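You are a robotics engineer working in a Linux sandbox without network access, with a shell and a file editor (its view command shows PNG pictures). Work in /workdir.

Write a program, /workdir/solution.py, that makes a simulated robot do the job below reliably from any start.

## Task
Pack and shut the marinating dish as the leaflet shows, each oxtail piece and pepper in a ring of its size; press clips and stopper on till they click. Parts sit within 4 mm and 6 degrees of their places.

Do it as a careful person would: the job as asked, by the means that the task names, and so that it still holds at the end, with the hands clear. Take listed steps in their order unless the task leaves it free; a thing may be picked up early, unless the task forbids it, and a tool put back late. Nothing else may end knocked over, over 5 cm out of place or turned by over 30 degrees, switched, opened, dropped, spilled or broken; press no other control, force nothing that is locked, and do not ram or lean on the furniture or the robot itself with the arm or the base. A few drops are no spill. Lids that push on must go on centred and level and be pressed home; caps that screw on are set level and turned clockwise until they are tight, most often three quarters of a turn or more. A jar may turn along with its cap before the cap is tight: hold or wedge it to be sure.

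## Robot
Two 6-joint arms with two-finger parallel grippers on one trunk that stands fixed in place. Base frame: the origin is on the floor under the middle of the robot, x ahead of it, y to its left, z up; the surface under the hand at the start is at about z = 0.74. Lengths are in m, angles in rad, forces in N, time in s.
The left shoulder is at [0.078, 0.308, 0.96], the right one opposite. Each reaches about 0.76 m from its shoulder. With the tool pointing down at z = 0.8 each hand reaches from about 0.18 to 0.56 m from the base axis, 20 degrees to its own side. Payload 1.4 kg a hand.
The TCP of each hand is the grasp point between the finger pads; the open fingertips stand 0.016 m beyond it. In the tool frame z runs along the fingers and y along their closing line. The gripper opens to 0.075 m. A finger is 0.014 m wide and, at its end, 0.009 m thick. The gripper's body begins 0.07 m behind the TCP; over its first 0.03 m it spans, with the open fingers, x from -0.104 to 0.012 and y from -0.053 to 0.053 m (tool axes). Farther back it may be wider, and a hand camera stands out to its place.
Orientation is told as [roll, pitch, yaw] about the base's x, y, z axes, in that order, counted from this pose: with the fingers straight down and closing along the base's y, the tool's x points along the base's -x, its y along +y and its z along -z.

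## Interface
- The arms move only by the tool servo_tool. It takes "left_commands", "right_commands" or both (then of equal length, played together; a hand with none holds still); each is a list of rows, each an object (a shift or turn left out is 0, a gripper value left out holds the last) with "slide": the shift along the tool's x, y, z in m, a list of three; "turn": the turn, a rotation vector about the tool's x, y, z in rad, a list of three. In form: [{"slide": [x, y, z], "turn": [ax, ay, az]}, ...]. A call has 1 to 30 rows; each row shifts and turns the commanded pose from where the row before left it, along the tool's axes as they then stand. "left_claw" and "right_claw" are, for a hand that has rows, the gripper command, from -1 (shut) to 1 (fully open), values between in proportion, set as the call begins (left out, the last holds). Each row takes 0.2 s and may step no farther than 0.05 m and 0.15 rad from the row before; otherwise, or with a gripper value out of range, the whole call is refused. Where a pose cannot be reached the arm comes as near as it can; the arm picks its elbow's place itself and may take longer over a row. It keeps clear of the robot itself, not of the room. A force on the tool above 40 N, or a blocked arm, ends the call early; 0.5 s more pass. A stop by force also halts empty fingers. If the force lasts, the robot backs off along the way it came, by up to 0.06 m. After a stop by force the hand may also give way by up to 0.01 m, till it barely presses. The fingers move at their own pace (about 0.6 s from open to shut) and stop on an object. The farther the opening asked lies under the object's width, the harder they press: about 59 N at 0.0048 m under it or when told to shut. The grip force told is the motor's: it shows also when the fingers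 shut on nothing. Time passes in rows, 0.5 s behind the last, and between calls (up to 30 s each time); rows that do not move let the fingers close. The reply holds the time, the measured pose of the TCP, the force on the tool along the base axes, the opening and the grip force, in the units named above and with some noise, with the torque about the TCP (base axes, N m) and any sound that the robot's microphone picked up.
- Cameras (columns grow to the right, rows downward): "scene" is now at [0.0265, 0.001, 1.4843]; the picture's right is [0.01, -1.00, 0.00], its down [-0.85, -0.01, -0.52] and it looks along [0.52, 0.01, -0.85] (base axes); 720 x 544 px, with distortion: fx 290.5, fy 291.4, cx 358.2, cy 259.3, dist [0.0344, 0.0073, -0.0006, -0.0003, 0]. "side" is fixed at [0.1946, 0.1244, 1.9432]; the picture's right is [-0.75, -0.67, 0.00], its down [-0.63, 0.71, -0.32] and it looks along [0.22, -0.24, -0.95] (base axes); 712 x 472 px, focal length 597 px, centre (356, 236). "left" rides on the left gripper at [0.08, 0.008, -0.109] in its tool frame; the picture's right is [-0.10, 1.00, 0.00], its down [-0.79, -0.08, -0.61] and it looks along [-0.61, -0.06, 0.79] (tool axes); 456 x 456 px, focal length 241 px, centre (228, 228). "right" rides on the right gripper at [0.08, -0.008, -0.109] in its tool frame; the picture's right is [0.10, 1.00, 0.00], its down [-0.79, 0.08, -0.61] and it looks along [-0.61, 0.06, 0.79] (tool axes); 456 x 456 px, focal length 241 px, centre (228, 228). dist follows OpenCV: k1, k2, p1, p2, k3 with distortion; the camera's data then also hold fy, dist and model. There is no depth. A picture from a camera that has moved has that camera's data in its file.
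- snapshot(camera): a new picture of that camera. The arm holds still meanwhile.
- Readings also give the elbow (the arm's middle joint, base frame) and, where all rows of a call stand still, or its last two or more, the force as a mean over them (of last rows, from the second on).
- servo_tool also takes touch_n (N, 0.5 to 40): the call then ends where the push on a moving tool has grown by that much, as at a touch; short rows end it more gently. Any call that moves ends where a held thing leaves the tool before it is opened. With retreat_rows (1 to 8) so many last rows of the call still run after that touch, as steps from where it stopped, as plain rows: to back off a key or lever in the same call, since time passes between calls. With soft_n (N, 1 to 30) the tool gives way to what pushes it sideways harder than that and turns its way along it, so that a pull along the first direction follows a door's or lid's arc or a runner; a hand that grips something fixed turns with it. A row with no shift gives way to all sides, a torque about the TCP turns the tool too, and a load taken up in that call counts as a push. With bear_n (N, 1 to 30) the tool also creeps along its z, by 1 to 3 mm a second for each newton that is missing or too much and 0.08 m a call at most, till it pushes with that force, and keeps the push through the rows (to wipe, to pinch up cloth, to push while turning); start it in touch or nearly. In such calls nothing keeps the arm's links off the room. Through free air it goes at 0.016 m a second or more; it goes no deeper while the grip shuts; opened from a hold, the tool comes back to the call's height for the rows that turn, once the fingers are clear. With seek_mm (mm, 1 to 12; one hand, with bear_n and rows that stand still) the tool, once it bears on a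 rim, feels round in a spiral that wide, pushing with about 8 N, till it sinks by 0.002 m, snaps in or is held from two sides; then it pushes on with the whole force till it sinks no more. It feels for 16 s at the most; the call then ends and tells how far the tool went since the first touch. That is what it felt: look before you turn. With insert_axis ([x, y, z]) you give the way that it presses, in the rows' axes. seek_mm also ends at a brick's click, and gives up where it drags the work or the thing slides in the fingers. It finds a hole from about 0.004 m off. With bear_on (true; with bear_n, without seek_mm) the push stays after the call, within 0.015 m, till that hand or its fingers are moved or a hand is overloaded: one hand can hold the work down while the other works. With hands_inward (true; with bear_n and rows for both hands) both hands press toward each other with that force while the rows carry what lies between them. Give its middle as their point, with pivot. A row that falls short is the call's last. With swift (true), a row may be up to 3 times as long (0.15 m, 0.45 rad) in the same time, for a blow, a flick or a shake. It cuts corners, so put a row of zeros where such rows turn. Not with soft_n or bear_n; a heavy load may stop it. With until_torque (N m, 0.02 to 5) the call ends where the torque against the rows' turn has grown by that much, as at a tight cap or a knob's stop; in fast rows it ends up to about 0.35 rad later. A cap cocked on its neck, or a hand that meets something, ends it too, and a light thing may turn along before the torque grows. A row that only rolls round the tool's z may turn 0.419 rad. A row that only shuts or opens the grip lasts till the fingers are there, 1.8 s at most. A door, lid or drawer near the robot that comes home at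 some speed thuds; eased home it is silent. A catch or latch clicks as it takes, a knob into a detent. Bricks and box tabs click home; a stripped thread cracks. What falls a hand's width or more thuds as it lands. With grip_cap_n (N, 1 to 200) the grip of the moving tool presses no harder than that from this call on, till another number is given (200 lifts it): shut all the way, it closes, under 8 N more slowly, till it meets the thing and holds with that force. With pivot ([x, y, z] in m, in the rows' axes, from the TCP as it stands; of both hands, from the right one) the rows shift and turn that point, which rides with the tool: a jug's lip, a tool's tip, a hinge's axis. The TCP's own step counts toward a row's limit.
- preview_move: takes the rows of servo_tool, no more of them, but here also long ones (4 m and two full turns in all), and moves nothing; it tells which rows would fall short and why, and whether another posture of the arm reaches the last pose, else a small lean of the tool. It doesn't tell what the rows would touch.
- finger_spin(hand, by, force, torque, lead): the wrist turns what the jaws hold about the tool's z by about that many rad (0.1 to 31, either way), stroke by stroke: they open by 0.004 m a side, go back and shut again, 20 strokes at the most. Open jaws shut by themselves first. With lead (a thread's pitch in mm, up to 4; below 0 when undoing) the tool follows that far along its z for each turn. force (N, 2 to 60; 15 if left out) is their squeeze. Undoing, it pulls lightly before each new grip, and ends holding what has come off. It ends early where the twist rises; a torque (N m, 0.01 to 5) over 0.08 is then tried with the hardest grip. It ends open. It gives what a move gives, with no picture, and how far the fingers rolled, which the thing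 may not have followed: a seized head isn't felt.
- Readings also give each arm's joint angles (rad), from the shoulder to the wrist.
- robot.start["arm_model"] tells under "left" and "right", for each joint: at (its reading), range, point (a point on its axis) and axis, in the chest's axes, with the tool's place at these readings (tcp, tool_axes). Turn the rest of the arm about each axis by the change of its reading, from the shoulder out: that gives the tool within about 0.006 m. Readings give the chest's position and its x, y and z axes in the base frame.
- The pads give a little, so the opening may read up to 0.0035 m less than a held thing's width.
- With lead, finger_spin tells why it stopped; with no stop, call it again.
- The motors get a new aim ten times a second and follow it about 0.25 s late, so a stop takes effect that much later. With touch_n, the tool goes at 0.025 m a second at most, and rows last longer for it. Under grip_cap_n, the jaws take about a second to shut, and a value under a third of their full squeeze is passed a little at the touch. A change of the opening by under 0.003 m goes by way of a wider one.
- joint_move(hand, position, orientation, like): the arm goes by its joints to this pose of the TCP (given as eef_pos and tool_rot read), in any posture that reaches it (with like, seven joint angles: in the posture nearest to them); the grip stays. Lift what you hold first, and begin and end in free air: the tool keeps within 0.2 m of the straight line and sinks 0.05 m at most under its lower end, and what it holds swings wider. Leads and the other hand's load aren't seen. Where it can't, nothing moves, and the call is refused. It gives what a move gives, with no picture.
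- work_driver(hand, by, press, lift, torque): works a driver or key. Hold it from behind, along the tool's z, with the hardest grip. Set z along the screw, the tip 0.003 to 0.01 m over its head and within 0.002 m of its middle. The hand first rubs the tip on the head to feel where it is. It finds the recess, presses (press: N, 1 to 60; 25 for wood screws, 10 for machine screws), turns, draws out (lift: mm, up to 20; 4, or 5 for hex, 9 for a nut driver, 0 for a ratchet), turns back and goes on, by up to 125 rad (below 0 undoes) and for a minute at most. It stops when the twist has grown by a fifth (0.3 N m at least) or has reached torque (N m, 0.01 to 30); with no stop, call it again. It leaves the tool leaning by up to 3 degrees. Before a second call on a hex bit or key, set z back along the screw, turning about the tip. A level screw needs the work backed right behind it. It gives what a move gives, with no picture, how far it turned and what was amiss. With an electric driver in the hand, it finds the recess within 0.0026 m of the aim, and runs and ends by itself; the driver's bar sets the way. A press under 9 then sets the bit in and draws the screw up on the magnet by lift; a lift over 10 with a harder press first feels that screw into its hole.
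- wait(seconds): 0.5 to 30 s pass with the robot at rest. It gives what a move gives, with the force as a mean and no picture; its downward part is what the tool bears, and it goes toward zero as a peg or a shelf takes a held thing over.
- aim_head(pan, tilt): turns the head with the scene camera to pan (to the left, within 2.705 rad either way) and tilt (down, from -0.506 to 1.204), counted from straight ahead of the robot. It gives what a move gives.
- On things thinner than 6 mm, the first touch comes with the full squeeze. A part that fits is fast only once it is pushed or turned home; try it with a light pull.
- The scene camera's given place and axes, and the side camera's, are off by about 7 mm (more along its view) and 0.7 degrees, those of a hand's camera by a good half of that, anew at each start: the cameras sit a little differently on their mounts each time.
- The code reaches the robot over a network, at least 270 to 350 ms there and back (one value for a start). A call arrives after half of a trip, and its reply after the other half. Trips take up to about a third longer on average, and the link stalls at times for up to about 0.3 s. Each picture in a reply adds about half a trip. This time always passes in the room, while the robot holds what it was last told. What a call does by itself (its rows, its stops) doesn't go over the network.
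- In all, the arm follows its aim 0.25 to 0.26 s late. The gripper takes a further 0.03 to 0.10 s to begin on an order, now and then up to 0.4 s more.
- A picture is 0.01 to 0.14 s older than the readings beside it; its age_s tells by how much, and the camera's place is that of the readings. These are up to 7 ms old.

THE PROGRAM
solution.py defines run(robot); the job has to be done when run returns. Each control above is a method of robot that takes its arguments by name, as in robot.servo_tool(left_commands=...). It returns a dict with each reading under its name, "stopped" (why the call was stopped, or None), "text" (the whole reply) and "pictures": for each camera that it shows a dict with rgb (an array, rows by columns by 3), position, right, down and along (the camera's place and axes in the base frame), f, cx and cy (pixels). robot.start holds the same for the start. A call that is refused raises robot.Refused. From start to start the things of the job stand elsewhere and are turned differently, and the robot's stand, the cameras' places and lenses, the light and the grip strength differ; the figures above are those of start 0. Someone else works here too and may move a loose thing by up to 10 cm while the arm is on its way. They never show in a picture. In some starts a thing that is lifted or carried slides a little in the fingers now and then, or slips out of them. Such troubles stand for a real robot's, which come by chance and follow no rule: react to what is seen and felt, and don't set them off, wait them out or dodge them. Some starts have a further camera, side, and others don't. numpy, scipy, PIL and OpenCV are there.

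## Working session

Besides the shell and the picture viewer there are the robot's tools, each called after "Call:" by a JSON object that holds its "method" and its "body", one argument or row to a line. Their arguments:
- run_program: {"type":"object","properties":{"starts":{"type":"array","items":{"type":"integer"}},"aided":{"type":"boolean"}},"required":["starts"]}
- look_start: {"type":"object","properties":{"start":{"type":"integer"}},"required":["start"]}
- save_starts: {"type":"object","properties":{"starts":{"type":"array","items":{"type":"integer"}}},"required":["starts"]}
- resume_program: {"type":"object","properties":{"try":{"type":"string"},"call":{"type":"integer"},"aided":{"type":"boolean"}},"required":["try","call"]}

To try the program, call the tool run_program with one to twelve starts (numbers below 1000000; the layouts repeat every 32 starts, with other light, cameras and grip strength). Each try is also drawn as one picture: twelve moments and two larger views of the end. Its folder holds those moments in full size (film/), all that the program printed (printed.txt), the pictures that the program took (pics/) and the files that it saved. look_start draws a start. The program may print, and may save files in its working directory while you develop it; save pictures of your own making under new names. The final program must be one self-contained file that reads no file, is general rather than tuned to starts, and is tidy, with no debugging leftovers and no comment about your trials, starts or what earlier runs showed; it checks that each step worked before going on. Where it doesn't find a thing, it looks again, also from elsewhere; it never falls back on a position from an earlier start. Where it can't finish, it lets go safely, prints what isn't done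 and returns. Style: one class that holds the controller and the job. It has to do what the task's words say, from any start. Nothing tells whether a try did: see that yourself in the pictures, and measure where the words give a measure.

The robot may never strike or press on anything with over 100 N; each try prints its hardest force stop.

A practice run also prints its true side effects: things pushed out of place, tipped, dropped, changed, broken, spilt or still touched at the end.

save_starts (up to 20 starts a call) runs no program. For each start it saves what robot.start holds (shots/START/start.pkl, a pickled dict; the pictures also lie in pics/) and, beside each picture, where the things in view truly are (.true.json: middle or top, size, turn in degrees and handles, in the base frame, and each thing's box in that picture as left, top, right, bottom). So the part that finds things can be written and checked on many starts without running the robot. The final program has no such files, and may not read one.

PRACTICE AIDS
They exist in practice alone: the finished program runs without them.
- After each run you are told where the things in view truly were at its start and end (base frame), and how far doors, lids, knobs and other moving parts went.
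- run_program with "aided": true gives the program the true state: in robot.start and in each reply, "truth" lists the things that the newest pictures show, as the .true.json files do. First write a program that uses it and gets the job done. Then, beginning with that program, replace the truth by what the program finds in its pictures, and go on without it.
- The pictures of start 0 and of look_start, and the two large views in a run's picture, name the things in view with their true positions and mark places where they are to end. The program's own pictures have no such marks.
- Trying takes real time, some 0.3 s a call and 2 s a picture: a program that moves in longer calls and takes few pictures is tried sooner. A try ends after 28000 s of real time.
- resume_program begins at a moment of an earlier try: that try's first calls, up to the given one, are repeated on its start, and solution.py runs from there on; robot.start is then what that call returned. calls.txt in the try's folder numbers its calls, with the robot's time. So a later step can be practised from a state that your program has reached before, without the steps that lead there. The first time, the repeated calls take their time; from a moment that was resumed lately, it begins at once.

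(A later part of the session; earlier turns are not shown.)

Call:
{"method": "run_program", "body": {
  "starts": [21,12,11],
  "aided": true
}}

```text
start 21: the program ran to its end; ended at 218 s after 92 calls; force stops 0; side effects: none; picture: runs/013_start21/film.png
truly, at the start (base frame, m): marinating dish middle [0.295, -0.1, 0.77], turned -90.0 degrees; marinating rack middle [0.449, 0.2, 0.761], turned -90.0 degrees; large curried oxtail piece middle [0.311, 0.412, 0.757], turned 121.0 degrees; large curried oxtail piece middle [0.312, 0.192, 0.761], turned -2.0 degrees; large curried oxtail piece middle [0.245, 0.116, 0.761], turned 65.0 degrees; large curried oxtail piece middle [0.328, 0.333, 0.757], turned 93.0 degrees; small curried oxtail piece middle [0.291, 0.266, 0.761], turned -90.0 degrees; small curried oxtail piece middle [0.313, 0.116, 0.761], turned -2.0 degrees; scotch bonnet pepper middle [0.436, 0.047, 0.756], turned -80.0 degrees; scotch bonnet pepper middle [0.5, 0.044, 0.756], turned 54.0 degrees; marinating lid middle [0.319, -0.456, 0.757], turned 113.0 degrees; lid clip middle [0.497, -0.28, 0.751], turned 31.0 degrees; lid clip middle [0.437, -0.082, 0.751], turned 106.0 degrees; lid clip middle [0.468, -0.215, 0.751], turned 97.0 degrees; lid clip middle [0.472, -0.161, 0.751], turned 32.0 degrees; vent stopper middle [0.423, -0.005, 0.752], turned 155.0 degrees
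truly, at the end (base frame, m): marinating dish middle [0.295, -0.1, 0.77], turned -90.0 degrees; marinating rack middle [0.449, 0.2, 0.761], turned -90.0 degrees; large curried oxtail piece middle [0.311, 0.412, 0.757], turned 121.0 degrees; large curried oxtail piece middle [0.312, 0.192, 0.761], turned -2.0 degrees; large curried oxtail piece middle [0.245, 0.116, 0.761], turned 65.0 degrees; large curried oxtail piece middle [0.328, 0.333, 0.757], turned 93.0 degrees; small curried oxtail piece middle [0.291, 0.266, 0.761], turned -90.0 degrees; small curried oxtail piece middle [0.313, 0.116, 0.761], turned -2.0 degrees; scotch bonnet pepper middle [0.436, 0.047, 0.756], turned -80.0 degrees; scotch bonnet pepper middle [0.5, 0.044, 0.756], turned 54.0 degrees; marinating lid middle [0.319, -0.456, 0.757], turned 113.0 degrees; lid clip middle [0.497, -0.28, 0.751], turned 31.0 degrees; lid clip middle [0.437, -0.082, 0.751], turned 106.0 degrees; lid clip middle [0.468, -0.215, 0.751], turned 97.0 degrees; lid clip middle [0.471, -0.161, 0.751], turned 31.0 degrees; vent stopper middle [0.423, -0.005, 0.752], turned 155.0 degrees

.
.
.
.
.
.
.
.
.
.
.
.
.
.
.
.
.
.
.
.
.
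.
.
.
.
.
.
.
.
.
.
.
.
.
.
.
.
.
.
.
.
.
.
.
.
.
.
.
.
.
.
.
.
.
.
.
.
.
.
.
.
.
.
.
.
.
.
.
.
.
.
.
.
.
.
.
.
.
.
.
.
.
.
.
.
.
.
.
.
.
.
.
.
.
.
.
.
.
.
.
.
.
.
.
.
.
.
.
.
.
.
.
.
.
.
.
.
.
.
.
.
.
.
.
.
.
.
.
.
.
.
.
.
.
.
.
.
.
.
.
.
.
.
.
.
.
.
.
.
.
.
.
.
.
.
.
.
.
.
.
.
.
.
.
.
.
.
.
.
.
.
.
.
.
.
.
.
.
.
.
.
.
.
.
.
.
.
.
.
.
.
.
.
.
.
.
.
.
.
.
.
.
.
.
.
.
.
.
.
.
.
.
.
.
.
.
.
.
.
.
.
.
.
.
.
.
.
.
.
.
.
.
.
.
.
.
.
.
.
.
.
.
.
.
.
.
.
.
.
.
.
.
.
.
.
.
.
.
.
.
.
.
.
.
.
.
.
.
.
.
.
.
.
.
.
.
.
.
.
.
.
.
.
.
.
.
.
.
.
.
.
.
.
.
.
.
.
.
.
.
.
.
.
.
.
.
.
.
.
.
.
.
.
.
.
.
.
.
.
.
.
.
.
.
.
.
.
.
.
.
.
.
.
.
.
.
.
.
.
.
.
.
.
.
.
.
.
.
.
.
.
.
.
.
.
.
.
.
.
.
.
.
.
.
.
.
.
.
.
.
.
.
.
.
.
.
.
.
.
.
.
.
.
.
.
.
.
.
.
.
.
.
.
.
.
.
.
.
.
.
.
.
.
.
.
.
.
.
.
.
.
.
.
.
.
.
.
.
.
.
.
.
.
.
.
.
.
.
.
.
.
.
.
.
.
.
.
.
.
.
.
.
.
.
.
.
.
.
.
.
.
.
.
.
.
.
.
.
.
.
.
.
.
.
.
.
.
.
.
.
.
.
.
.
.
.
.
.
.
.
.
.
.
.
.
.
.
.
.
.
.
.
.
.
.
.
.
.
.
.
.
.
.
.
.
.
.
.
.
.
.
.
.
.
.
.
.
.
.
.
.
.
.
.
.
.
.
.
.
.
.
.
.
.
.
.
.
.
.
.
.
.
.
.
.
.
.
.
.
.
.
.
.
.
.
.
.
.
.
.
.
.
.
.
.
.
.
.
.
.
.
.
.
.
.
.
.
.
.
.
.
.
.
.
.
.
.
.
.
.
.
.
.
.
.
.
.
.
.
.
.
.
.
.
.
.
.
.
.
.
.
.
.
.
.
.
.
.
.
.
.
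.
.
.
.
.
.
.
.
.
.
.
.
.
.
.
.
.
.
.
.
.
.
.
.
.
.
.
.
.
.
.
.
.
.
.
.
.
.
.
.
.
.
.
.
.
.
.
.
.
.
.
.
.
.
.
.
.
.
.
.
.
.
.
.
.
.
.
.
.
.
.
.
.
.
.
.
.
.
.
.
.
.
.
.
.
.
.
.
.
.
.
.
.
.
.
.
.
.
.
.
.
.
.
.
.
.
.
.
.
.
.
.
.
.
.
.
.
.
.
.
.
.
.
.
.
.
.
.
.
.
.
.
.
.
.
.
.
.
.
.
.
.
.
.
.
.
.
.
.
.
.
.
.
.
.
.
.
.
.
.
.
.
.
.
.
.
.
.
.
.
.
.
.
.
.
.
.
.
.
.
.
.
.
.
.
.
.
.
.
.
.
.
.
.
.
.
.
.
.
.
.
.
.
.
.
.
.
.
.
.
.
.
.
.
.
.
.
.
.
.
.
.
.
.
.
.
.
.
.
.
.
.
.
.
.
.
.
.
.
.
.
.
.
.
.
.
.
.
.
.
.
.
.
.
.
.
.
.
.
.
.
.
.
.
.
.
.
.
.
.
.
.
.
.
.
.
.
.
.
.
.
.
.
.
.
.
.
.
.
.
.
.
.
.
.
.
.
.
.
.
.
.
.
.
.
.
.
.
.
.
.
.
.
.
.
.
.
.
.
.
.
.
.
.
.
.
.
.
.
.
.
.
.
.
.
.
.
.
.
.
.
.
.
.
.
.
.
.
.
.
.
.
.
.
.
.
.
.
.
.
.
.
.
.
.
.
.
.
.
.
.
.
.
.
.
.
.
.
.
.
.
.
.
.
.
.
.
.
.
.
.
.
.
.
.
.
.
.
.
.
.
.
.
.
.
.
.
.
.
.
.
.
.
.
.
.
.
.
.
.
.
.
.
.
.
.
.
.
.
.
.
.
.
.
.
.
.
.
.
.
.
.
.
.
.
.
.
.
.
.
.
.
.
.
.
.
.
.
.
.
.
.
.
.
.
.
.
.
.
.
.
.
.
.
.
.
.
.
.
.
.
.
.
.
.
.
.
.
.
.
.
.
.
.
.
.
.
.
.
.
.
.
.
.
.
.
.
.
.
.
.
.
.
.
.
.
.
.
.
.
.
.
.
.
.
.
.
.
.
.
.
.
.
.
.
.
.
.
.
.
.
.
.
.
.
.
.
.
.
.
.
.
.
.
.
.
.
.
.
.
.
.
.
.
.
.
.
.
.
.
.
.
.
.
.
.
.
.
.
.
.
.
.
.
.
.
.
.
.
.
.
.
.
.
.
.
.
.
.
.
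.
.
.
.
.
.
.
.
.
.
.
.
.
.
.
.
.
.
.
.
.
.
.
.
.
.
.
.

start 12: the program ran to its end; ended at 291 s after 143 calls; force stops 0; side effects: none; picture: runs/013_start12/film.png
truly, at the start (base frame, m): marinating dish middle [0.305, -0.25, 0.77], turned -90.0 degrees; marinating rack middle [0.449, 0.05, 0.761], turned -90.0 degrees; large curried oxtail piece middle [0.304, 0.125, 0.761], turned -70.0 degrees; large curried oxtail piece middle [0.304, 0.05, 0.761], turned -3.0 degrees; large curried oxtail piece middle [0.233, -0.004, 0.761], turned 13.0 degrees; large curried oxtail piece middle [0.471, 0.231, 0.757], turned -88.0 degrees; small curried oxtail piece middle [0.347, 0.23, 0.757], turned -172.0 degrees; small curried oxtail piece middle [0.304, -0.026, 0.761], turned -3.0 degrees; scotch bonnet pepper middle [0.43, -0.224, 0.756], turned 152.0 degrees; scotch bonnet pepper middle [0.498, -0.125, 0.756], turned 99.0 degrees; marinating lid middle [0.332, -0.623, 0.757], turned 84.0 degrees; lid clip middle [0.172, -0.146, 0.751], turned 162.0 degrees; lid clip middle [0.471, -0.446, 0.751], turned 121.0 degrees; lid clip middle [0.435, -0.282, 0.751], turned -78.0 degrees; lid clip middle [0.245, -0.432, 0.751], turned -112.0 degrees; vent stopper middle [0.45, -0.174, 0.752], turned -170.0 degrees
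truly, at the end (base frame, m): marinating dish middle [0.302, -0.249, 0.77], turned -91.0 degrees; marinating rack middle [0.449, 0.05, 0.761], turned -90.0 degrees; large curried oxtail piece middle [0.304, 0.125, 0.761], turned -70.0 degrees; large curried oxtail piece middle [0.304, 0.05, 0.761], turned -3.0 degrees; large curried oxtail piece middle [0.233, -0.004, 0.761], turned 13.0 degrees; large curried oxtail piece middle [0.471, 0.231, 0.757], turned -88.0 degrees; small curried oxtail piece middle [0.347, 0.23, 0.757], turned -172.0 degrees; small curried oxtail piece middle [0.304, -0.026, 0.761], turned -3.0 degrees; scotch bonnet pepper middle [0.43, -0.224, 0.756], turned 152.0 degrees; scotch bonnet pepper middle [0.498, -0.125, 0.756], turned 99.0 degrees; marinating lid middle [0.301, -0.249, 0.81], turned 89.0 degrees; lid clip middle [0.172, -0.146, 0.751], turned 162.0 degrees; lid clip middle [0.336, -0.389, 0.8], turned 89.0 degrees; lid clip middle [0.352, -0.112, 0.789], turned 89.0 degrees; lid clip middle [0.231, -0.484, 0.758], turned -34.0 degrees; vent stopper middle [0.301, -0.249, 0.828], turned 164.0 degrees

.
.
.
.
.
.
.
.
.
.
.
.
.
.
.
.
.
.
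.
.
.
.
.
.
.
.
.
.
.
.
.
.
.
.
.
.
.
.
.
.
.
.
.
.
.
.
.
.
.
.
.
.
.
.
.
.
.
.
.
.
.
.
.
.
.
.
.
.
.
.
.
.
.
.
.
.
.
.
.
.
.
.
.
.
.
.
.
.
.
.
.
.
.
.
.
.
.
.
.
.
.
.
.
.
.
.
.
.
.
.
.
.
.
.
.
.
.
.
.
.
.
.
.
.
.
.
.
.
.
.
.
.
.
.
.
.
.
.
.
.
.
.
.
.
.
.
.
.
.
.
.
.
.
.
.
.
.
.
.
.
.
.
.
.
.
.
.
.
.
.
.
.
.
.
.
.
.
.
.
.
.
.
.
.
.
.
.
.
.
.
.
.
.
.
.
.
.
.
.
.
.
.
.
.
.
.
.
.
.
.
.
.
.
.
.
.
.
.
.
.
.
.
.
.
.
.
.
.
.
.
.
.
.
.
.
.
.
.
.
.
.
.
.
.
.
.
.
.
.
.
.
.
.
.
.
.
.
.
.
.
.
.
.
.
.
.
.
.
.
.
.
.
.
.
.
.
.
.
.
.
.
.
.
.
.
.
.
.
.
.
.
.
.
.
.
.
.
.
.
.
.
.
.
.
.
.
.
.
.
.
.
.
.
.
.
.
.
.
.
.
.
.
.
.
.
.
.
.
.
.
.
.
.
.
.
.
.
.
.
.
.
.
.
.
.
.
.
.
.
.
.
.
.
.
.
.
.
.
.
.
.
.
.
.
.
.
.
.
.
.
.
.
.
.
.
.
.
.
.
.
.
.
.
.
.
.
.
.
.
.
.
.
.
.
.
.
.
.
.
.
.
.
.
.
.
.
.
.
.
.
.
.
.
.
.
.
.
.
.
.
.
.
.
.
.
.
.
.
.
.
.
.
.
.
.
.
.
.
.
.
.
.
.
.
.
.
.
.
.
.
.
.
.
.
.
.
.
.
.
.
.
.
.
.
.
.
.
.
.
.
.
.
.
.
.
.
.
.
.
.
.
.
.
.
.
.
.
.
.
.
.
.
.
.
.
.
.
.
.
.
.
.
.
.
.
.
.
.
.
.
.
.
.
.
.
.
.
.
.
.
.
.
.
.
.
.
.
.
.
.
.
.
.
.
.
.
.
.
.
.
.
.
.
.
.
.
.
.
.
.
.
.
.
.
.
.
.
.
.
.
.
.
.
.
.
.
.
.
.
.
.
.
.
.
.
.
.
.
.
.
.
.
.
.
.
.
.
.
.
.
.
.
.
.
.
.
.
.
.
.
.
.
.
.
.
.
.
.
.
.
.
.
.
.
.
.
.
.
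.
.
.
.
.
.
.
.
.
.
.
.
.
.
.
.
.
.
.
.
.
.
.
.
.
.
.
.
.
.
.
.
.
.
.
.
.
.
.
.
.
.
.
.
.
.
.
.
.
.
.
.
.
.
.
.
.
.
.
.
.
.
.
.
.
.
.
.
.
.
.
.
.
.
.
.
.
.
.
.
.
.
.
.
.
.
.
.
.
.
.
.
.
.
.
.
.
.
.
.
.
.
.
.
.
.
.
.
.
.
.
.
.
.
.
.
.
.
.
.
.
.
.
.
.
.
.
.
.
.
.
.
.
.
.
.
.
.
.
.
.
.
.
.
.
.
.
.
.
.
.
.
.
.
.
.
.
.
.
.
.
.
.
.
.
.
.
.
.
.
.
.
.
.
.
.
.
.
.
.
.
.
.
.
.
.
.
.
.
.
.
.
.
.
.
.
.
.
.
.
.
.
.
.
.
.
.
.
.
.
.
.
.
.
.
.
.
.
.
.
.
.
.
.
.
.
.
.
.
.
.
.
.
.
.
.
.
.
.
.
.
.
.
.
.
.
.
.
.
.
.
.
.
.
.
.
.
.
.
.
.
.
.
.
.
.
.
.
.
.
.
.
.
.
.
.
.
.
.
.
.
.
.
.
.
.
.
.
.
.
.
.
.
.
.
.
.
.
.
.
.
.
.
.
.
.
.
.
.
.
.
.
.
.
.
.
.
.
.
.
.
.
.
.
.
.
.
.
.
.
.
.
.
.
.
.
.
.
.
.
.
.
.
.
.
.
.
.
.
.
.
.
.
.
.
.
.
.
.
.
.
.
.
.
.
.
.
.
.
.
.
.
.
.
.
.
.
.
.
.
.
.
.
.
.
.
.
.
.
.
.
.
.
.
.
.
.
.
.
.
.
.
.
.
.
.
.
.
.
.
.
.
.
.
.
.
.
.
.
.
.
.
.
.
.
.
.
.
.
.
.
.
.
.
.
.
.
.
.
.
.
.
.
.
.
.
.
.
.
.
.
.
.
.
.
.
.
.
.
.
.
.
.
.
.
.
.
.
.
.
.
.
.
.
.
.
.
.
.
.
.
.
.
.
.
.
.
.
.
.
.
.
.
.
.
.
.
.
.
.
.
.
.
.
.
.
.
.
.
.
.
.
.
.
.
.
.
.
.
.
.
.
.
.
.
.
.
.
.
.
.
.
.
.
.
.
.
.
.
.
.
.
.
.
.
.
.
.
.
.
.
.
.
.
.
.
.
.
.
.
.
.
.
.
.
.
.
.
.
.
.
.
.
.
.
.
.
.
.
.
.
.
.
.
.
.
.
.
.
.
.
.
.
.
.
.
.
.
.
.
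.
.
.
.
.
.
.
.
.
.
.
.
.
.
.
.
.
.
.
.
.
.
.
.
.
.
.
.
.
.
.

start 11: the program crashed; ended at 191 s after 90 calls; force stops 1, the hardest at 40 N; side effects: ma lid is still touched; picture: runs/013_start11/film.png
truly, at the start (base frame, m): marinating dish middle [0.355, -0.1, 0.77], turned -90.0 degrees; marinating rack middle [0.526, 0.239, 0.761], turned -92.0 degrees; large curried oxtail piece middle [0.361, 0.277, 0.761], turned -69.0 degrees; large curried oxtail piece middle [0.373, 0.405, 0.757], turned 177.0 degrees; large curried oxtail piece middle [0.287, 0.14, 0.761], turned 105.0 degrees; large curried oxtail piece middle [0.289, 0.23, 0.761], turned -1.0 degrees; small curried oxtail piece middle [0.218, 0.014, 0.757], turned 164.0 degrees; small curried oxtail piece middle [0.364, 0.126, 0.761], turned -2.0 degrees; scotch bonnet pepper middle [0.539, 0.034, 0.756], turned -65.0 degrees; scotch bonnet pepper middle [0.507, -0.069, 0.756], turned 67.0 degrees; marinating lid middle [0.396, -0.476, 0.757], turned -98.0 degrees; lid clip middle [0.514, -0.215, 0.751], turned -179.0 degrees; lid clip middle [0.487, -0.158, 0.751], turned -92.0 degrees; lid clip middle [0.566, -0.196, 0.751], turned 146.0 degrees; lid clip middle [0.41, -0.28, 0.751], turned 98.0 degrees; vent stopper middle [0.544, -0.148, 0.752], turned 170.0 degrees
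truly, at the end (base frame, m): marinating dish middle [0.355, -0.101, 0.77], turned -90.0 degrees; marinating rack middle [0.526, 0.239, 0.761], turned -92.0 degrees; large curried oxtail piece middle [0.361, 0.277, 0.761], turned -69.0 degrees; large curried oxtail piece middle [0.373, 0.405, 0.757], turned 177.0 degrees; large curried oxtail piece middle [0.287, 0.14, 0.761], turned 105.0 degrees; large curried oxtail piece middle [0.289, 0.23, 0.761], turned -1.0 degrees; small curried oxtail piece middle [0.218, 0.014, 0.757], turned 164.0 degrees; small curried oxtail piece middle [0.364, 0.126, 0.761], turned -2.0 degrees; scotch bonnet pepper middle [0.539, 0.034, 0.756], turned -65.0 degrees; scotch bonnet pepper middle [0.507, -0.069, 0.756], turned 67.0 degrees; marinating lid middle [0.383, -0.102, 0.814], turned 88.0 degrees; lid clip middle [0.514, -0.215, 0.751], turned -179.0 degrees; lid clip middle [0.487, -0.158, 0.751], turned -92.0 degrees; lid clip middle [0.566, -0.196, 0.751], turned 146.0 degrees; lid clip middle [0.41, -0.28, 0.751], turned 98.0 degrees; vent stopper middle [0.382, -0.102, 0.832], turned 14.0 degrees
.
.
.
.
.
.
.
.
.
.
.
.
.
.
.
.
.
.
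.
.
.
.
.
.
.
.
.
.
.
.
.
.
.
.
.
.
.
.
.
.
.
.
.
.
.
.
.
.
.
.
.
.
.
.
.
.
.
.
.
.
.
.
.
.
.
.
.
.
.
.
.
.
.
.
.
.
.
.
.
.
.
.
.
.
.
.
.
.
.
.
.
.
.
.
.
.
.
.
.
.
.
.
.
.
.
.
.
.
.
.
.
.
.
.
.
.
.
.
.
.
.
.
.
.
.
.
.
.
.
.
.
.
.
.
.
.
.
.
.
.
.
.
.
.
.
.
.
.
.
.
.
.
.
.
.
.
.
.
.
.
.
.
.
.
.
.
.
.
.
.
.
.
.
.
.
.
.
.
.
.
.
.
.
.
.
.
.
.
.
.
.
.
.
.
.
.
.
.
.
.
.
.
.
.
.
.
.
.
.
.
.
.
.
.
.
.
.
.
.
.
.
.
.
.
.
.
.
.
.
.
.
.
.
.
.
.
.
.
.
.
.
.
.
.
.
.
.
.
.
.
.
.
.
.
.
.
.
.
.
.
.
.
.
.
.
.
.
.
.
.
.
.
.
.
.
.
.
.
.
.
.
.
.
.
.
.
.
.
.
.
.
.
.
.
.
.
.
.
.
.
.
.
.
.
.
.
.
.
.
.
.
.
.
.
.
.
.
.
.
.
.
.
.
.
.
.
.
.
.
.
.
.
.
.
.
.
.
.
.
.
.
.
.
.
.
.
.
.
.
.
.
.
.
.
.
.
.
.
.
.
.
.
.
.
.
.
.
.
.
.
.
.
.
.
.
.
.
.
.
.
.
.
.
.
.
.
.
.
.
.
.
.
.
.
.
.
.
.
.
.
.
.
.
.
.
.
.
.
.
.
.
.
.
.
.
.
.
.
.
.
.
.
.
.
.
.
.
.
.
.
.
.
.
.
.
.
.
.
.
.
.
.
.
.
.
.
.
.
.
.
.
.
.
.
.
.
.
.
.
.
.
.
.
.
.
.
.
.
.
.
.
.
.
.
.
.
.
.
.
.
.
.
.
.
.
.
.
.
.
.
.
.
.
.
.
.
.
.
.
.
.
.
.
.
.
.
.
.
.
.
.
.
.
.
.
.
.
.
.
.
.
.
.
.
.
.
.
.
.
.
.
.
.
.
.
.
.
.
.
.
.
.
.
.
.
.
.
.
.
.
.
.
.
.
.
.
.
.
.
.
.
.
.
.
.
.
.
.
.
.
.
.
.
.
.
.
.
.
.
.
.
.
.
.
.
.
.
.
.
.
.
.
.
.
.
.
.
.
.
.
.
.
.
.
.
.
.
.
.
.
.
.
.
.
.
.
.
.
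.
.
.
.
.
.
.
.
.
.
.
.
.
.
.
.
.
.
.
.
.
.
.
.
.
.
.
.
.
.
.
.
.
.
.
.
.
.
.
.
.
.
.
.
.
.
.
.
.
.
.
.
.
.
.
.
.
.
.
.
.
.
.
.
.
.
.
.
.
.
.
.
.
.
.
.
.
.
.
.
.
.
.
.
.
.
.
.
.
.
.
.
.
.
.
.
.
.
.
.
.
.
.
.
.
.
.
.
.
.
.
.
.
.
.
.
.
.
.
.
.
.
.
.
.
.
.
.
.
.
.
.
.
.
.
.
.
.
.
.
.
.
.
.
.
.
.
.
.
.
.
.
.
.
.
.
.
.
.
.
.
.
.
.
.
.
.
.
.
.
.
.
.
.
.
.
.
.
.
.
.
.
.
.
.
.
.
.
.
.
.
.
.
.
.
.
.
.
.
.
.
.
.
.
.

Traceback (most recent call last):
  File "solution.py", line 919, in run
    h,grip,dest=s.take(th,Ld.pose@shift(x*MM,y*MM,-.004),(0,12));goal=dest@shift(off[0]*MM,off[1]*MM)@inv(arm.in_hand)
                ~~~~~~^^^^^^^^^^^^^^^^^^^^^^^^^^^^^^^^^^^^^^^^^^
  File "solution.py", line 864, in take
    s.travel(h,shift(z=HOVER)@th.pose@G,min((grip.width+16)*MM,WIDEST));v,si=s.relook(h,th,'hover')
    ~~~~~~~~^^^^^^^^^^^^^^^^^^^^^^^^^^^^^^^^^^^^^^^^^^^^^^^^^^^^^^^^^^^
  File "solution.py", line 664, in travel
    raise Setback("the " + hand + " hand was stopped on its way")
<run_path>.Setback: the right hand was stopped on its way
```

```bash
cd /workdir; for s in 21 12 11; do echo "=== $s"; grep -v '^\.$' runs/013_start$s/printed.txt | cut -c1-220 | tail -80; done
```

```text
=== 21
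25 ref dish 0.94 0 [ 0.5  0.5  0.9  0.  -0.4 -0. ] truth [-1.8 -0.9 -0.4  0.6] tilt 0
27 ref dish 0.76 0 [-1.2  2.4  3.9 -0.3  0.  -0.1] truth [-1.6 -0.3 -0.   0.4] tilt 0
tip z-rim 28.5 off [-2.3  0.2] False [-0.3, -1.1, 0.1]
fin 15 z-rim 5.4 off [0.6 1.4] False [-0.3, 0.4, 0.2]
fin 25 z-rim 5.4 off [-0.4  0.3] False [-0.9, -0.7, -1.0]
fin 35 z-rim 5.1 off [ 0.2 -0. ] False [-0.7, 0.1, 0.4]
fin 45 z-rim -9.7 off [0.3 2. ] False [2.6, 2.3, -1.6]
fin 55 z-rim -32.9 off [-1.3 -1. ] False [-0.6, 0.8, -0.2]
side 8 z-rim 16.9 off [0.9 1.4] False [0.0, -0.9, 0.3]
side 11 z-rim 30.4 off [-0.4 -1. ] False [0.7, -0.4, -0.2]
side 14 z-rim -10.3 off [-1.3 -0.9] False [0.0, -0.4, 0.3]
side 17 z-rim -10.7 off [0.3 0.7] False [0.8, 0.2, 0.9]
back 9 z-rim -36.4 off [-0.1 -0.5] False [0.6, -0.1, -0.1]
back 12 z-rim -36.5 off [-1.3 -1.8] False [-0.1, -0.5, 0.5]
cam 85 z-rim -15.1 off [-0.6 -0.4] False [0.4, -0.8, -0.9]
cam 105 z-rim 41.2 off [-0.7 -0.3] False [-0.2, -0.4, 0.5]
cam 125 z-rim -39.4 off [1.6 1.1] False [0.2, -0.1, -1.1]
cam 145 z-rim 39.8 off [-1.3  0.5] False [0.2, 0.2, -0.2]
right [-0.  -0.1  0.1  0.2  0.5 -1.5] [-0.1  0.6  4.2 -0.8  0.3 -0. ] [-6.9  1.2 -1.5 -0.3  0.   0.2] 0.0010033463816590078
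left [   0.     0.  -114.6    1.1    0.     0. ] [0. 0. 0. 0. 0. 0.] [0. 0. 0. 0. 0. 0.] 0.002
time 217.71642518043518 10.075866185

=== 12
68 bear 5 [ 0.1 -0.1  0.3  0.  -0.2  0.1] gap 18.6 F [-0.5, 0.2, 5.6] lag [ 0.9 -2.  -2.8] 
    []
69 bear 10 [ 0.   0.1 -0.2  0.  -0.1  0.1] gap 18.6 F [-0.7, 0.7, 10.9] lag [ 0.9 -1.8 -2.4] 
    []
70 bear 15 [-0.1  0.3 -0.7  0.  -0.1  0.1] gap 18.6 F [-2.2, 0.9, 15.2] lag [ 0.8 -1.6 -1.9] 
    []
71 bear 20 [-0.1  0.4 -1.1  0.1 -0.1 -0. ] gap 18.6 F [-2.3, 1.7, 19.0] lag [ 0.9 -2.  -1.4] 
    []
72 bear 28 [-0.4  0.5 -2.   0.2 -0.1 -0.1] gap 18.6 F [-3.7, 2.6, 27.3] lag [ 0.7 -1.9 -0.5] 
    []
73 pressed [-0.4  0.5 -2.   0.2 -0.1 -0.1] truth [-0.7 -0.9  1.4 -0.5] tilt 0 gap 18.6 F [-3.7, 2.6, 27.3] lag [ 0.7 -1.9 -0.5] 
74 open gap 28.8 F [-2.6, 1.3, 22.8] lag [-1.8 -0.1  3.9] 
76 END [-0.7 -0.9  1.4  0.5] tilt 0 [0.815, 0.84]
== clip 0.6 right 37 0
78 seen 0.82 [ 3.3 -2.9  1.   0.2] tilt 0
80 down [ 0.2  0.  -1. ] gap 52.7 F [-0.4, -0.2, 0.4] lag [-2.2 -0.4 26.9] 
81 shut 50.2 gap 35.8 F [1.7, -0.3, 1.8] lag [-2.2 -0.1 27.7] 
82 lift gap 35.8 F [0.3, 0.2, -1.8] lag [ 0.2 -1.3 34.8] 
84 held 0.68 [-1.4 -0.  -2.3  0.4 -1.6  0.6] truth [ 4.3 -1.2  1.   0.1] tilt 1
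87 low(0, 0) [ 0.1  0.8 21.5 -0.3 -0.1  0.1] truth [ 5.5 -1.1 24.4 -0.5] tilt 2 gap 35.8 F [-1.0, 0.5, 0.7] lag [-0.7  0.9 29.3] 
89 down [-1.  -1.7 10.3  0.   0.1  0.1] truth [ 5.6 -4.1 14.4 -0.5] tilt 2 gap 35.8 F [-1.9, 1.0, 7.8] lag [-0.3  0.8 18.5] 
90 bear 5 [-0.7 -1.7 10.4  0.   0.1  0.2] gap 35.8 F [-1.6, 0.7, 7.8] lag [-0.3  0.5 18.4] 
    []
91 bear 10 [-0.7 -1.8 10.   0.   0.1  0. ] gap 35.8 F [-1.3, -0.6, 10.7] lag [-0.4  0.5 18.8] 
    []
92 bear 15 [-0.2 -1.8  9.6  0.  -0.   0.2] gap 35.8 F [-3.3, 1.0, 14.3] lag [-0.3  0.6 19.2] 
    []
93 bear 20 [ 0.8 -2.2  9.  -0.2 -0.6  0.3] gap 35.8 F [-4.5, -0.8, 19.5] lag [-0.3  0.4 19.8] 
    []
94 bear 28 [ 0.7 -2.3  7.9 -0.  -1.   0.4] gap 35.8 F [-3.6, -1.9, 25.6] lag [-0.5  0.7 21. ] 
    []
95 pressed [ 0.7 -2.3  7.9 -0.  -1.   0.4] truth [ 6.6 -4.1 14.4 -0.5] tilt 1 gap 35.8 F [-3.6, -1.9, 25.6] lag [-0.5  0.7 21. ] 
96 open gap 43.9 F [0.4, -0.2, 0.5] lag [-1.4 -0.5 30.9] 
98 END [ 6.7 -6.1 -2.6 -1.5] tilt 28 [0.786, 0.825]
== clip 2.3 right 37 16
100 seen 0.88 [-2.   1.3  0.1 -1. ] tilt 0
102 down [ 0.7 -1.6  1.1] gap 53.0 F [0.9, 0.1, 0.8] lag [-0.3  2.1 30.4] 
103 shut 49.8 gap 35.9 F [0.2, -0.3, 0.9] lag [-1.7  1.9 31.2] 
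104 lift gap 35.9 F [-0.1, -0.3, -0.6] lag [-0.3 -0.4 33.9] 
107 held 0.71 [-1.5  3.  -1.2  0.7 -4.1 -0.8] truth [ 4.9  0.7 -1.   0.2] tilt 5
110 low(0, 2) [ 1.1  3.  20.2  0.5  0.1  0.5] truth [ 6.8  0.9 20.4  1.5] tilt 3 gap 35.9 F [-0.1, 1.0, 1.3] lag [-0.8 -2.4 34.1] 
112 down [-1.8 -0.9 12.5  0.1  0.2  0.6] truth [ 4.9 -4.1 14.4  1.5] tilt 4 gap 35.9 F [-3.3, 2.7, 18.2] lag [-0.1 -2.1 20.5] 
113 bear 5 [-1.5 -1.7 13.5 -0.   0.2  0.4] gap 35.9 F [-1.8, 1.1, 9.2] lag [-1.2 -3.1 19.5] 
    []
114 bear 10 [-1.6 -1.8 13.  -0.   0.2  0.4] gap 35.9 F [-2.4, 1.4, 11.6] lag [-1.2 -2.7 20. ] 
    []
115 bear 15 [-2.1 -2.  12.6  0.2  0.2  0.7] gap 35.9 F [-2.2, 1.5, 15.6] lag [-1.2 -1.7 20.4] 
    []
116 bear 20 [-2.4 -2.3 12.3  0.2  0.1  0.9] gap 35.9 F [-1.7, 2.9, 20.3] lag [-1.5 -1.4 20.7] 
    []
117 bear 28 [-2.4 -1.5  9.7  0.5 -0.6  1.3] gap 35.9 F [-3.1, 5.4, 28.9] lag [-0.8 -0.9 23.3] 
    []
118 pressed [-2.4 -1.5  9.7  0.5 -0.6  1.3] truth [ 4.9 -5.1 14.4  2.5] tilt 3 gap 35.9 F [-3.1, 5.4, 28.9] lag [-0.8 -0.9 23.3] 
119 open gap 44.0 F [-2.3, 2.8, 19.2] lag [-1.2  2.1  5.2] 
121 END [  2.5 -70.2  -0.6  -0.5] tilt 0 [0.788, 0.811]
== clip 1.7 right 37 0
123 seen 0.71 [-2.1  1.   0.5 -0.6] tilt 0
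125 down [ 2.  -4.3  0.8] gap 52.7 F [0.1, 0.4, 0.5] lag [-5.5  9.4 16.3] 
126 shut 50.0 gap 36.0 F [-0.2, 0.5, 1.3] lag [-5.2  9.  17.2] 
127 lift gap 36.0 F [0.2, -0.6, -1.3] lag [-1.9  8.5 22.9] 
129 held 0.67 [ 0.2  0.8 -1.3  0.9  0.7 -0.3] truth [ 0.6 -0.1 -0.7 -0.5] tilt 1
132 low(2.5, 0) [ 3.  -1.4 24.2 -0.5 -0.3  0.2] truth [ 1.5 -2.6 25.6 -0.5] tilt 2 gap 36.0 F [0.4, 0.6, 0.8] lag [-9.1  6.8 21.8] 
134 down [ 3.7 -2.2 13.  -0.5 -0.4  0.1] truth [ 2.6 -2.6 15.6 -0.5] tilt 2 gap 36.0 F [-1.3, -0.2, 8.2] lag [-10.    7.2   8.5] 
135 bear 5 [ 3.7 -2.1 13.1 -0.5 -0.4  0.1] gap 36.0 F [-0.8, -1.7, 7.0] lag [-9.9  7.1  8.4] 
    []
136 bear 10 [ 3.7 -2.1 12.7 -0.5 -0.4  0.1] gap 36.0 F [-1.0, -1.5, 9.8] lag [-9.9  7.1  8.8] 
    []
137 bear 15 [ 3.6 -2.2 12.1 -0.5 -0.3  0.1] gap 36.0 F [-1.5, -0.3, 14.6] lag [-9.9  7.1  9.4] 
    []
138 bear 20 [ 3.3 -2.6 11.7 -0.6 -0.1  0.1] gap 36.0 F [-2.6, -0.2, 17.4] lag [-10.2   7.2   9.9] 
    []
139 bear 28 [ 3.3 -3.  10.4 -0.9  0.3 -0. ] gap 35.9 F [-2.5, -0.6, 24.4] lag [-10.5   7.   11.2] 
    []
140 pressed [ 3.3 -3.  10.4 -0.9  0.3 -0. ] truth [ 2.6 -3.6 15.6 -0.5] tilt 2 gap 35.9 F [-2.5, -0.6, 24.4] lag [-10.5   7.   11.2] 
141 open gap 43.9 F [0.3, 0.6, 0.9] lag [ 0.  -0.6 40. ] 
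143 END [  0.8  -7.7 -19.4  -0.5] tilt 104 [0.768, 0.81]
right [ 0.   0.5  0.3  1.9  0.5 -1.8] [ 7.2  1.4 -0.2 -0.4 -0.6  0. ] [ 3.  -1.5  1.6 -0.2 -0.7  0.4] 0.001754651362700319
left [   0.     0.  -114.6    1.1    0.     0. ] [0. 0. 0. 0. 0. 0.] [0. 0. 0. 0. 0. 0.] 0.002
time 374.92361092567444 14.949487804

=== 11
29 ref dish 0.89 0 [ 1.5  2.1 -2.2  0.8 -0.3 -0.4] truth [-4.5  0.5  1.  -0.5] tilt 0
31 ref dish 0.94 0 [ 0.2 -1.3 -1.3 -0.4 -0.4 -0.1] truth [-2.6  0.5  0.9 -0.3] tilt 0
== lid 0.0 right 40 0
33 seen 0.79 [-5.   2.4 -0.7 -0.5] tilt 0
35 down [-0.2 -0.4  0.5] gap 56.0 F [0.4, -0.6, 1.3] lag [-1.3  0.  -4.2] 
36 shut 51.3 gap 38.2 F [-1.7, 0.3, 1.2] lag [-1.  -0.4 -3.4] 
37 lift gap 38.2 F [-1.3, 1.3, -3.7] lag [ 1.5 -2.1  8. ] 
40 held 0.84 [ 0.6  0.5 -0.5  0.2 -0.3  0.1] truth [ 1.7 -0.5  1.2 -0.9] tilt 0
43 low(0, 3) [ 0.7  3.  12.   0.   0.   0.3] truth [ 3.6  0.5 12.9 -0.3] tilt 1 gap 38.2 F [-1.0, 0.7, -0.5] lag [0.6 0.3 0.9] 
45 down [-0.5  2.2  0.7 -0.4 -0.2 -0. ] truth [ 3.6  0.5  1.9 -0.3] tilt 1 gap 38.2 F [0.2, -0.1, 2.5] lag [ 1.2 -0.8 -3.7] 
48 low(3, 0) [ 3.1 -0.8 13.4 -0.2 -0.  -0.1] gap 38.2 F [0.2, 0.1, -1.8] lag [1.1 0.9 0. ] 
50 down [ 2.9 -1.4  5.3 -0.3 -0.1 -0.1] truth [ 6.6 -3.5  4.9 -1.3] tilt 1 gap 38.1 F [-2.2, 0.0, 5.9] lag [-0.2  1.3 -9.3] 
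53 low(0, -2) [ 0.5 -2.3 17.5 -0.2 -0.3 -0.1] gap 38.1 F [-0.3, -0.3, -2.1] lag [ 2.   0.3 -0.3] 
55 down [ 2.2 -3.7  5.7 -0.4 -0.6 -0. ] truth [ 5.6 -5.5  5.9 -1.3] tilt 1 gap 38.0 F [0.1, -0.3, 7.7] lag [ 0.2 -0.9 -9.9] 
58 low(0, 0) [-0.1 -0.8 16.9 -0.1  0.   0.1] gap 38.0 F [-0.5, 0.0, -1.4] lag [0.6 0.7 0.4] 
60 down [-0.4 -1.   5.2 -0.4  0.1  0.1] truth [ 2.6 -3.5  5.9 -1.3] tilt 1 gap 38.0 F [-1.9, -0.1, 4.9] lag [-0.1  1.2 -8.7] 
61 open gap 47.2 F [-0.7, -0.4, -0.2] lag [-0.2  1.6 -9. ] 
63 END [ 2.6 -2.5  1.9 -1.3] tilt 3 [0.793, 0.834]
65 ref lid 0.8 0 [-0.2 -4.1  2.5 -1.7  0.2 -0.3] truth [ 3.7 -2.9  0.6 -0.8] tilt 3
== stopper 2.9 right 22 0
67 seen 1.0 [-1.7 -1.7  0.9 -0. ] tilt 0
69 down [-0.6  0.1 -1.6] gap 37.8 F [-1.9, 0.6, 0.4] lag [-0.9 -0.3 -2. ] 
70 shut 50.8 gap 18.7 F [0.4, 0.3, 0.3] lag [-0.9 -0.3 -2. ] 
71 lift gap 18.7 F [-0.2, 0.6, -1.3] lag [0.9 0.  5.8] 
74 held 0.96 [-0.   2.  -1.2  0.8  0.1  0. ] truth [0.4 2.5 0.1 0.4] tilt 2
77 low [-0.8 -1.  13.9 -0.   0.1 -0.1] truth [ 1.5  1.3 15.1  0.2] tilt 2 gap 20.0 F [2.7, 2.7, 1.1] lag [-0.7  0.5 -1.1] 
79 down [ 0.9  0.4  2.8  0.  -0.1 -0. ] truth [3.9 2.8 4.1 0.2] tilt 2 gap 20.0 F [0.1, 0.6, 3.7] lag [-1.2 -0.3 -5.8] 
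80 bear 5 [ 0.9  0.5  2.7  0.  -0.2 -0.1] gap 19.9 F [0.3, 0.1, 5.2] lag [-1.1 -0.5 -5.7] 
    []
81 bear 10 [ 1.   0.2  2.4 -0.1 -0.2 -0.2] gap 19.9 F [-0.3, 1.1, 9.8] lag [-1.3 -0.3 -5.4] 
    []
82 bear 15 [ 1.4 -0.4  1.7 -0.5 -0.5 -0.3] gap 19.9 F [-0.5, 1.0, 13.9] lag [-1.6 -0.  -4.8] 
    []
83 bear 20 [ 1.5 -0.3  1.5 -0.6 -0.9 -0.3] gap 19.9 F [-1.7, 0.5, 17.9] lag [-1.5 -0.1 -4.5] 
    []
84 bear 28 [ 1.6 -0.3  1.  -0.8 -1.1 -0.3] gap 20.0 F [-4.1, 2.1, 25.3] lag [-1.5 -0.2 -4. ] 
    []
85 pressed [ 1.6 -0.3  1.  -0.8 -1.1 -0.3] truth [3.9 2.8 4.1 1.2] tilt 3 gap 20.0 F [-4.1, 2.1, 25.3] lag [-1.5 -0.2 -4. ] 
86 open gap 29.2 F [-3.5, 0.3, 20.6] lag [-6.5 -2.7  1.5] 
88 END [9.  2.4 4.1 1.2] tilt 3 [0.818, 0.845]
== clip 0.9 right 37 0
right [-0.4  0.3  0.2 -2.8 -0.5 -1.6] [-12.8  -1.6   3.   -0.2   0.1  -0. ] [ 0.5 -0.2 -3.4  0.4  0.5  0.1] 0.0006527789813528564
left [   0.     0.  -114.6    1.1    0.     0. ] [0. 0. 0. 0. 0. 0.] [0. 0. 0. 0. 0. 0.] 0.002
time 245.57798624038696 14.453156479

Traceback (most recent call last):
  File "solution.py", line 919, in run
    h,grip,dest=s.take(th,Ld.pose@shift(x*MM,y*MM,-.004),(0,12));goal=dest@shift(off[0]*MM,off[1]*MM)@inv(arm.in_hand)
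                ~~~~~~^^^^^^^^^^^^^^^^^^^^^^^^^^^^^^^^^^^^^^^^^^
  File "solution.py", line 864, in take
    s.travel(h,shift(z=HOVER)@th.pose@G,min((grip.width+16)*MM,WIDEST));v,si=s.relook(h,th,'hover')
    ~~~~~~~~^^^^^^^^^^^^^^^^^^^^^^^^^^^^^^^^^^^^^^^^^^^^^^^^^^^^^^^^^^^
  File "solution.py", line 664, in travel
    raise Setback("the " + hand + " hand was stopped on its way")
<run_path>.Setback: the right hand was stopped on its way
```

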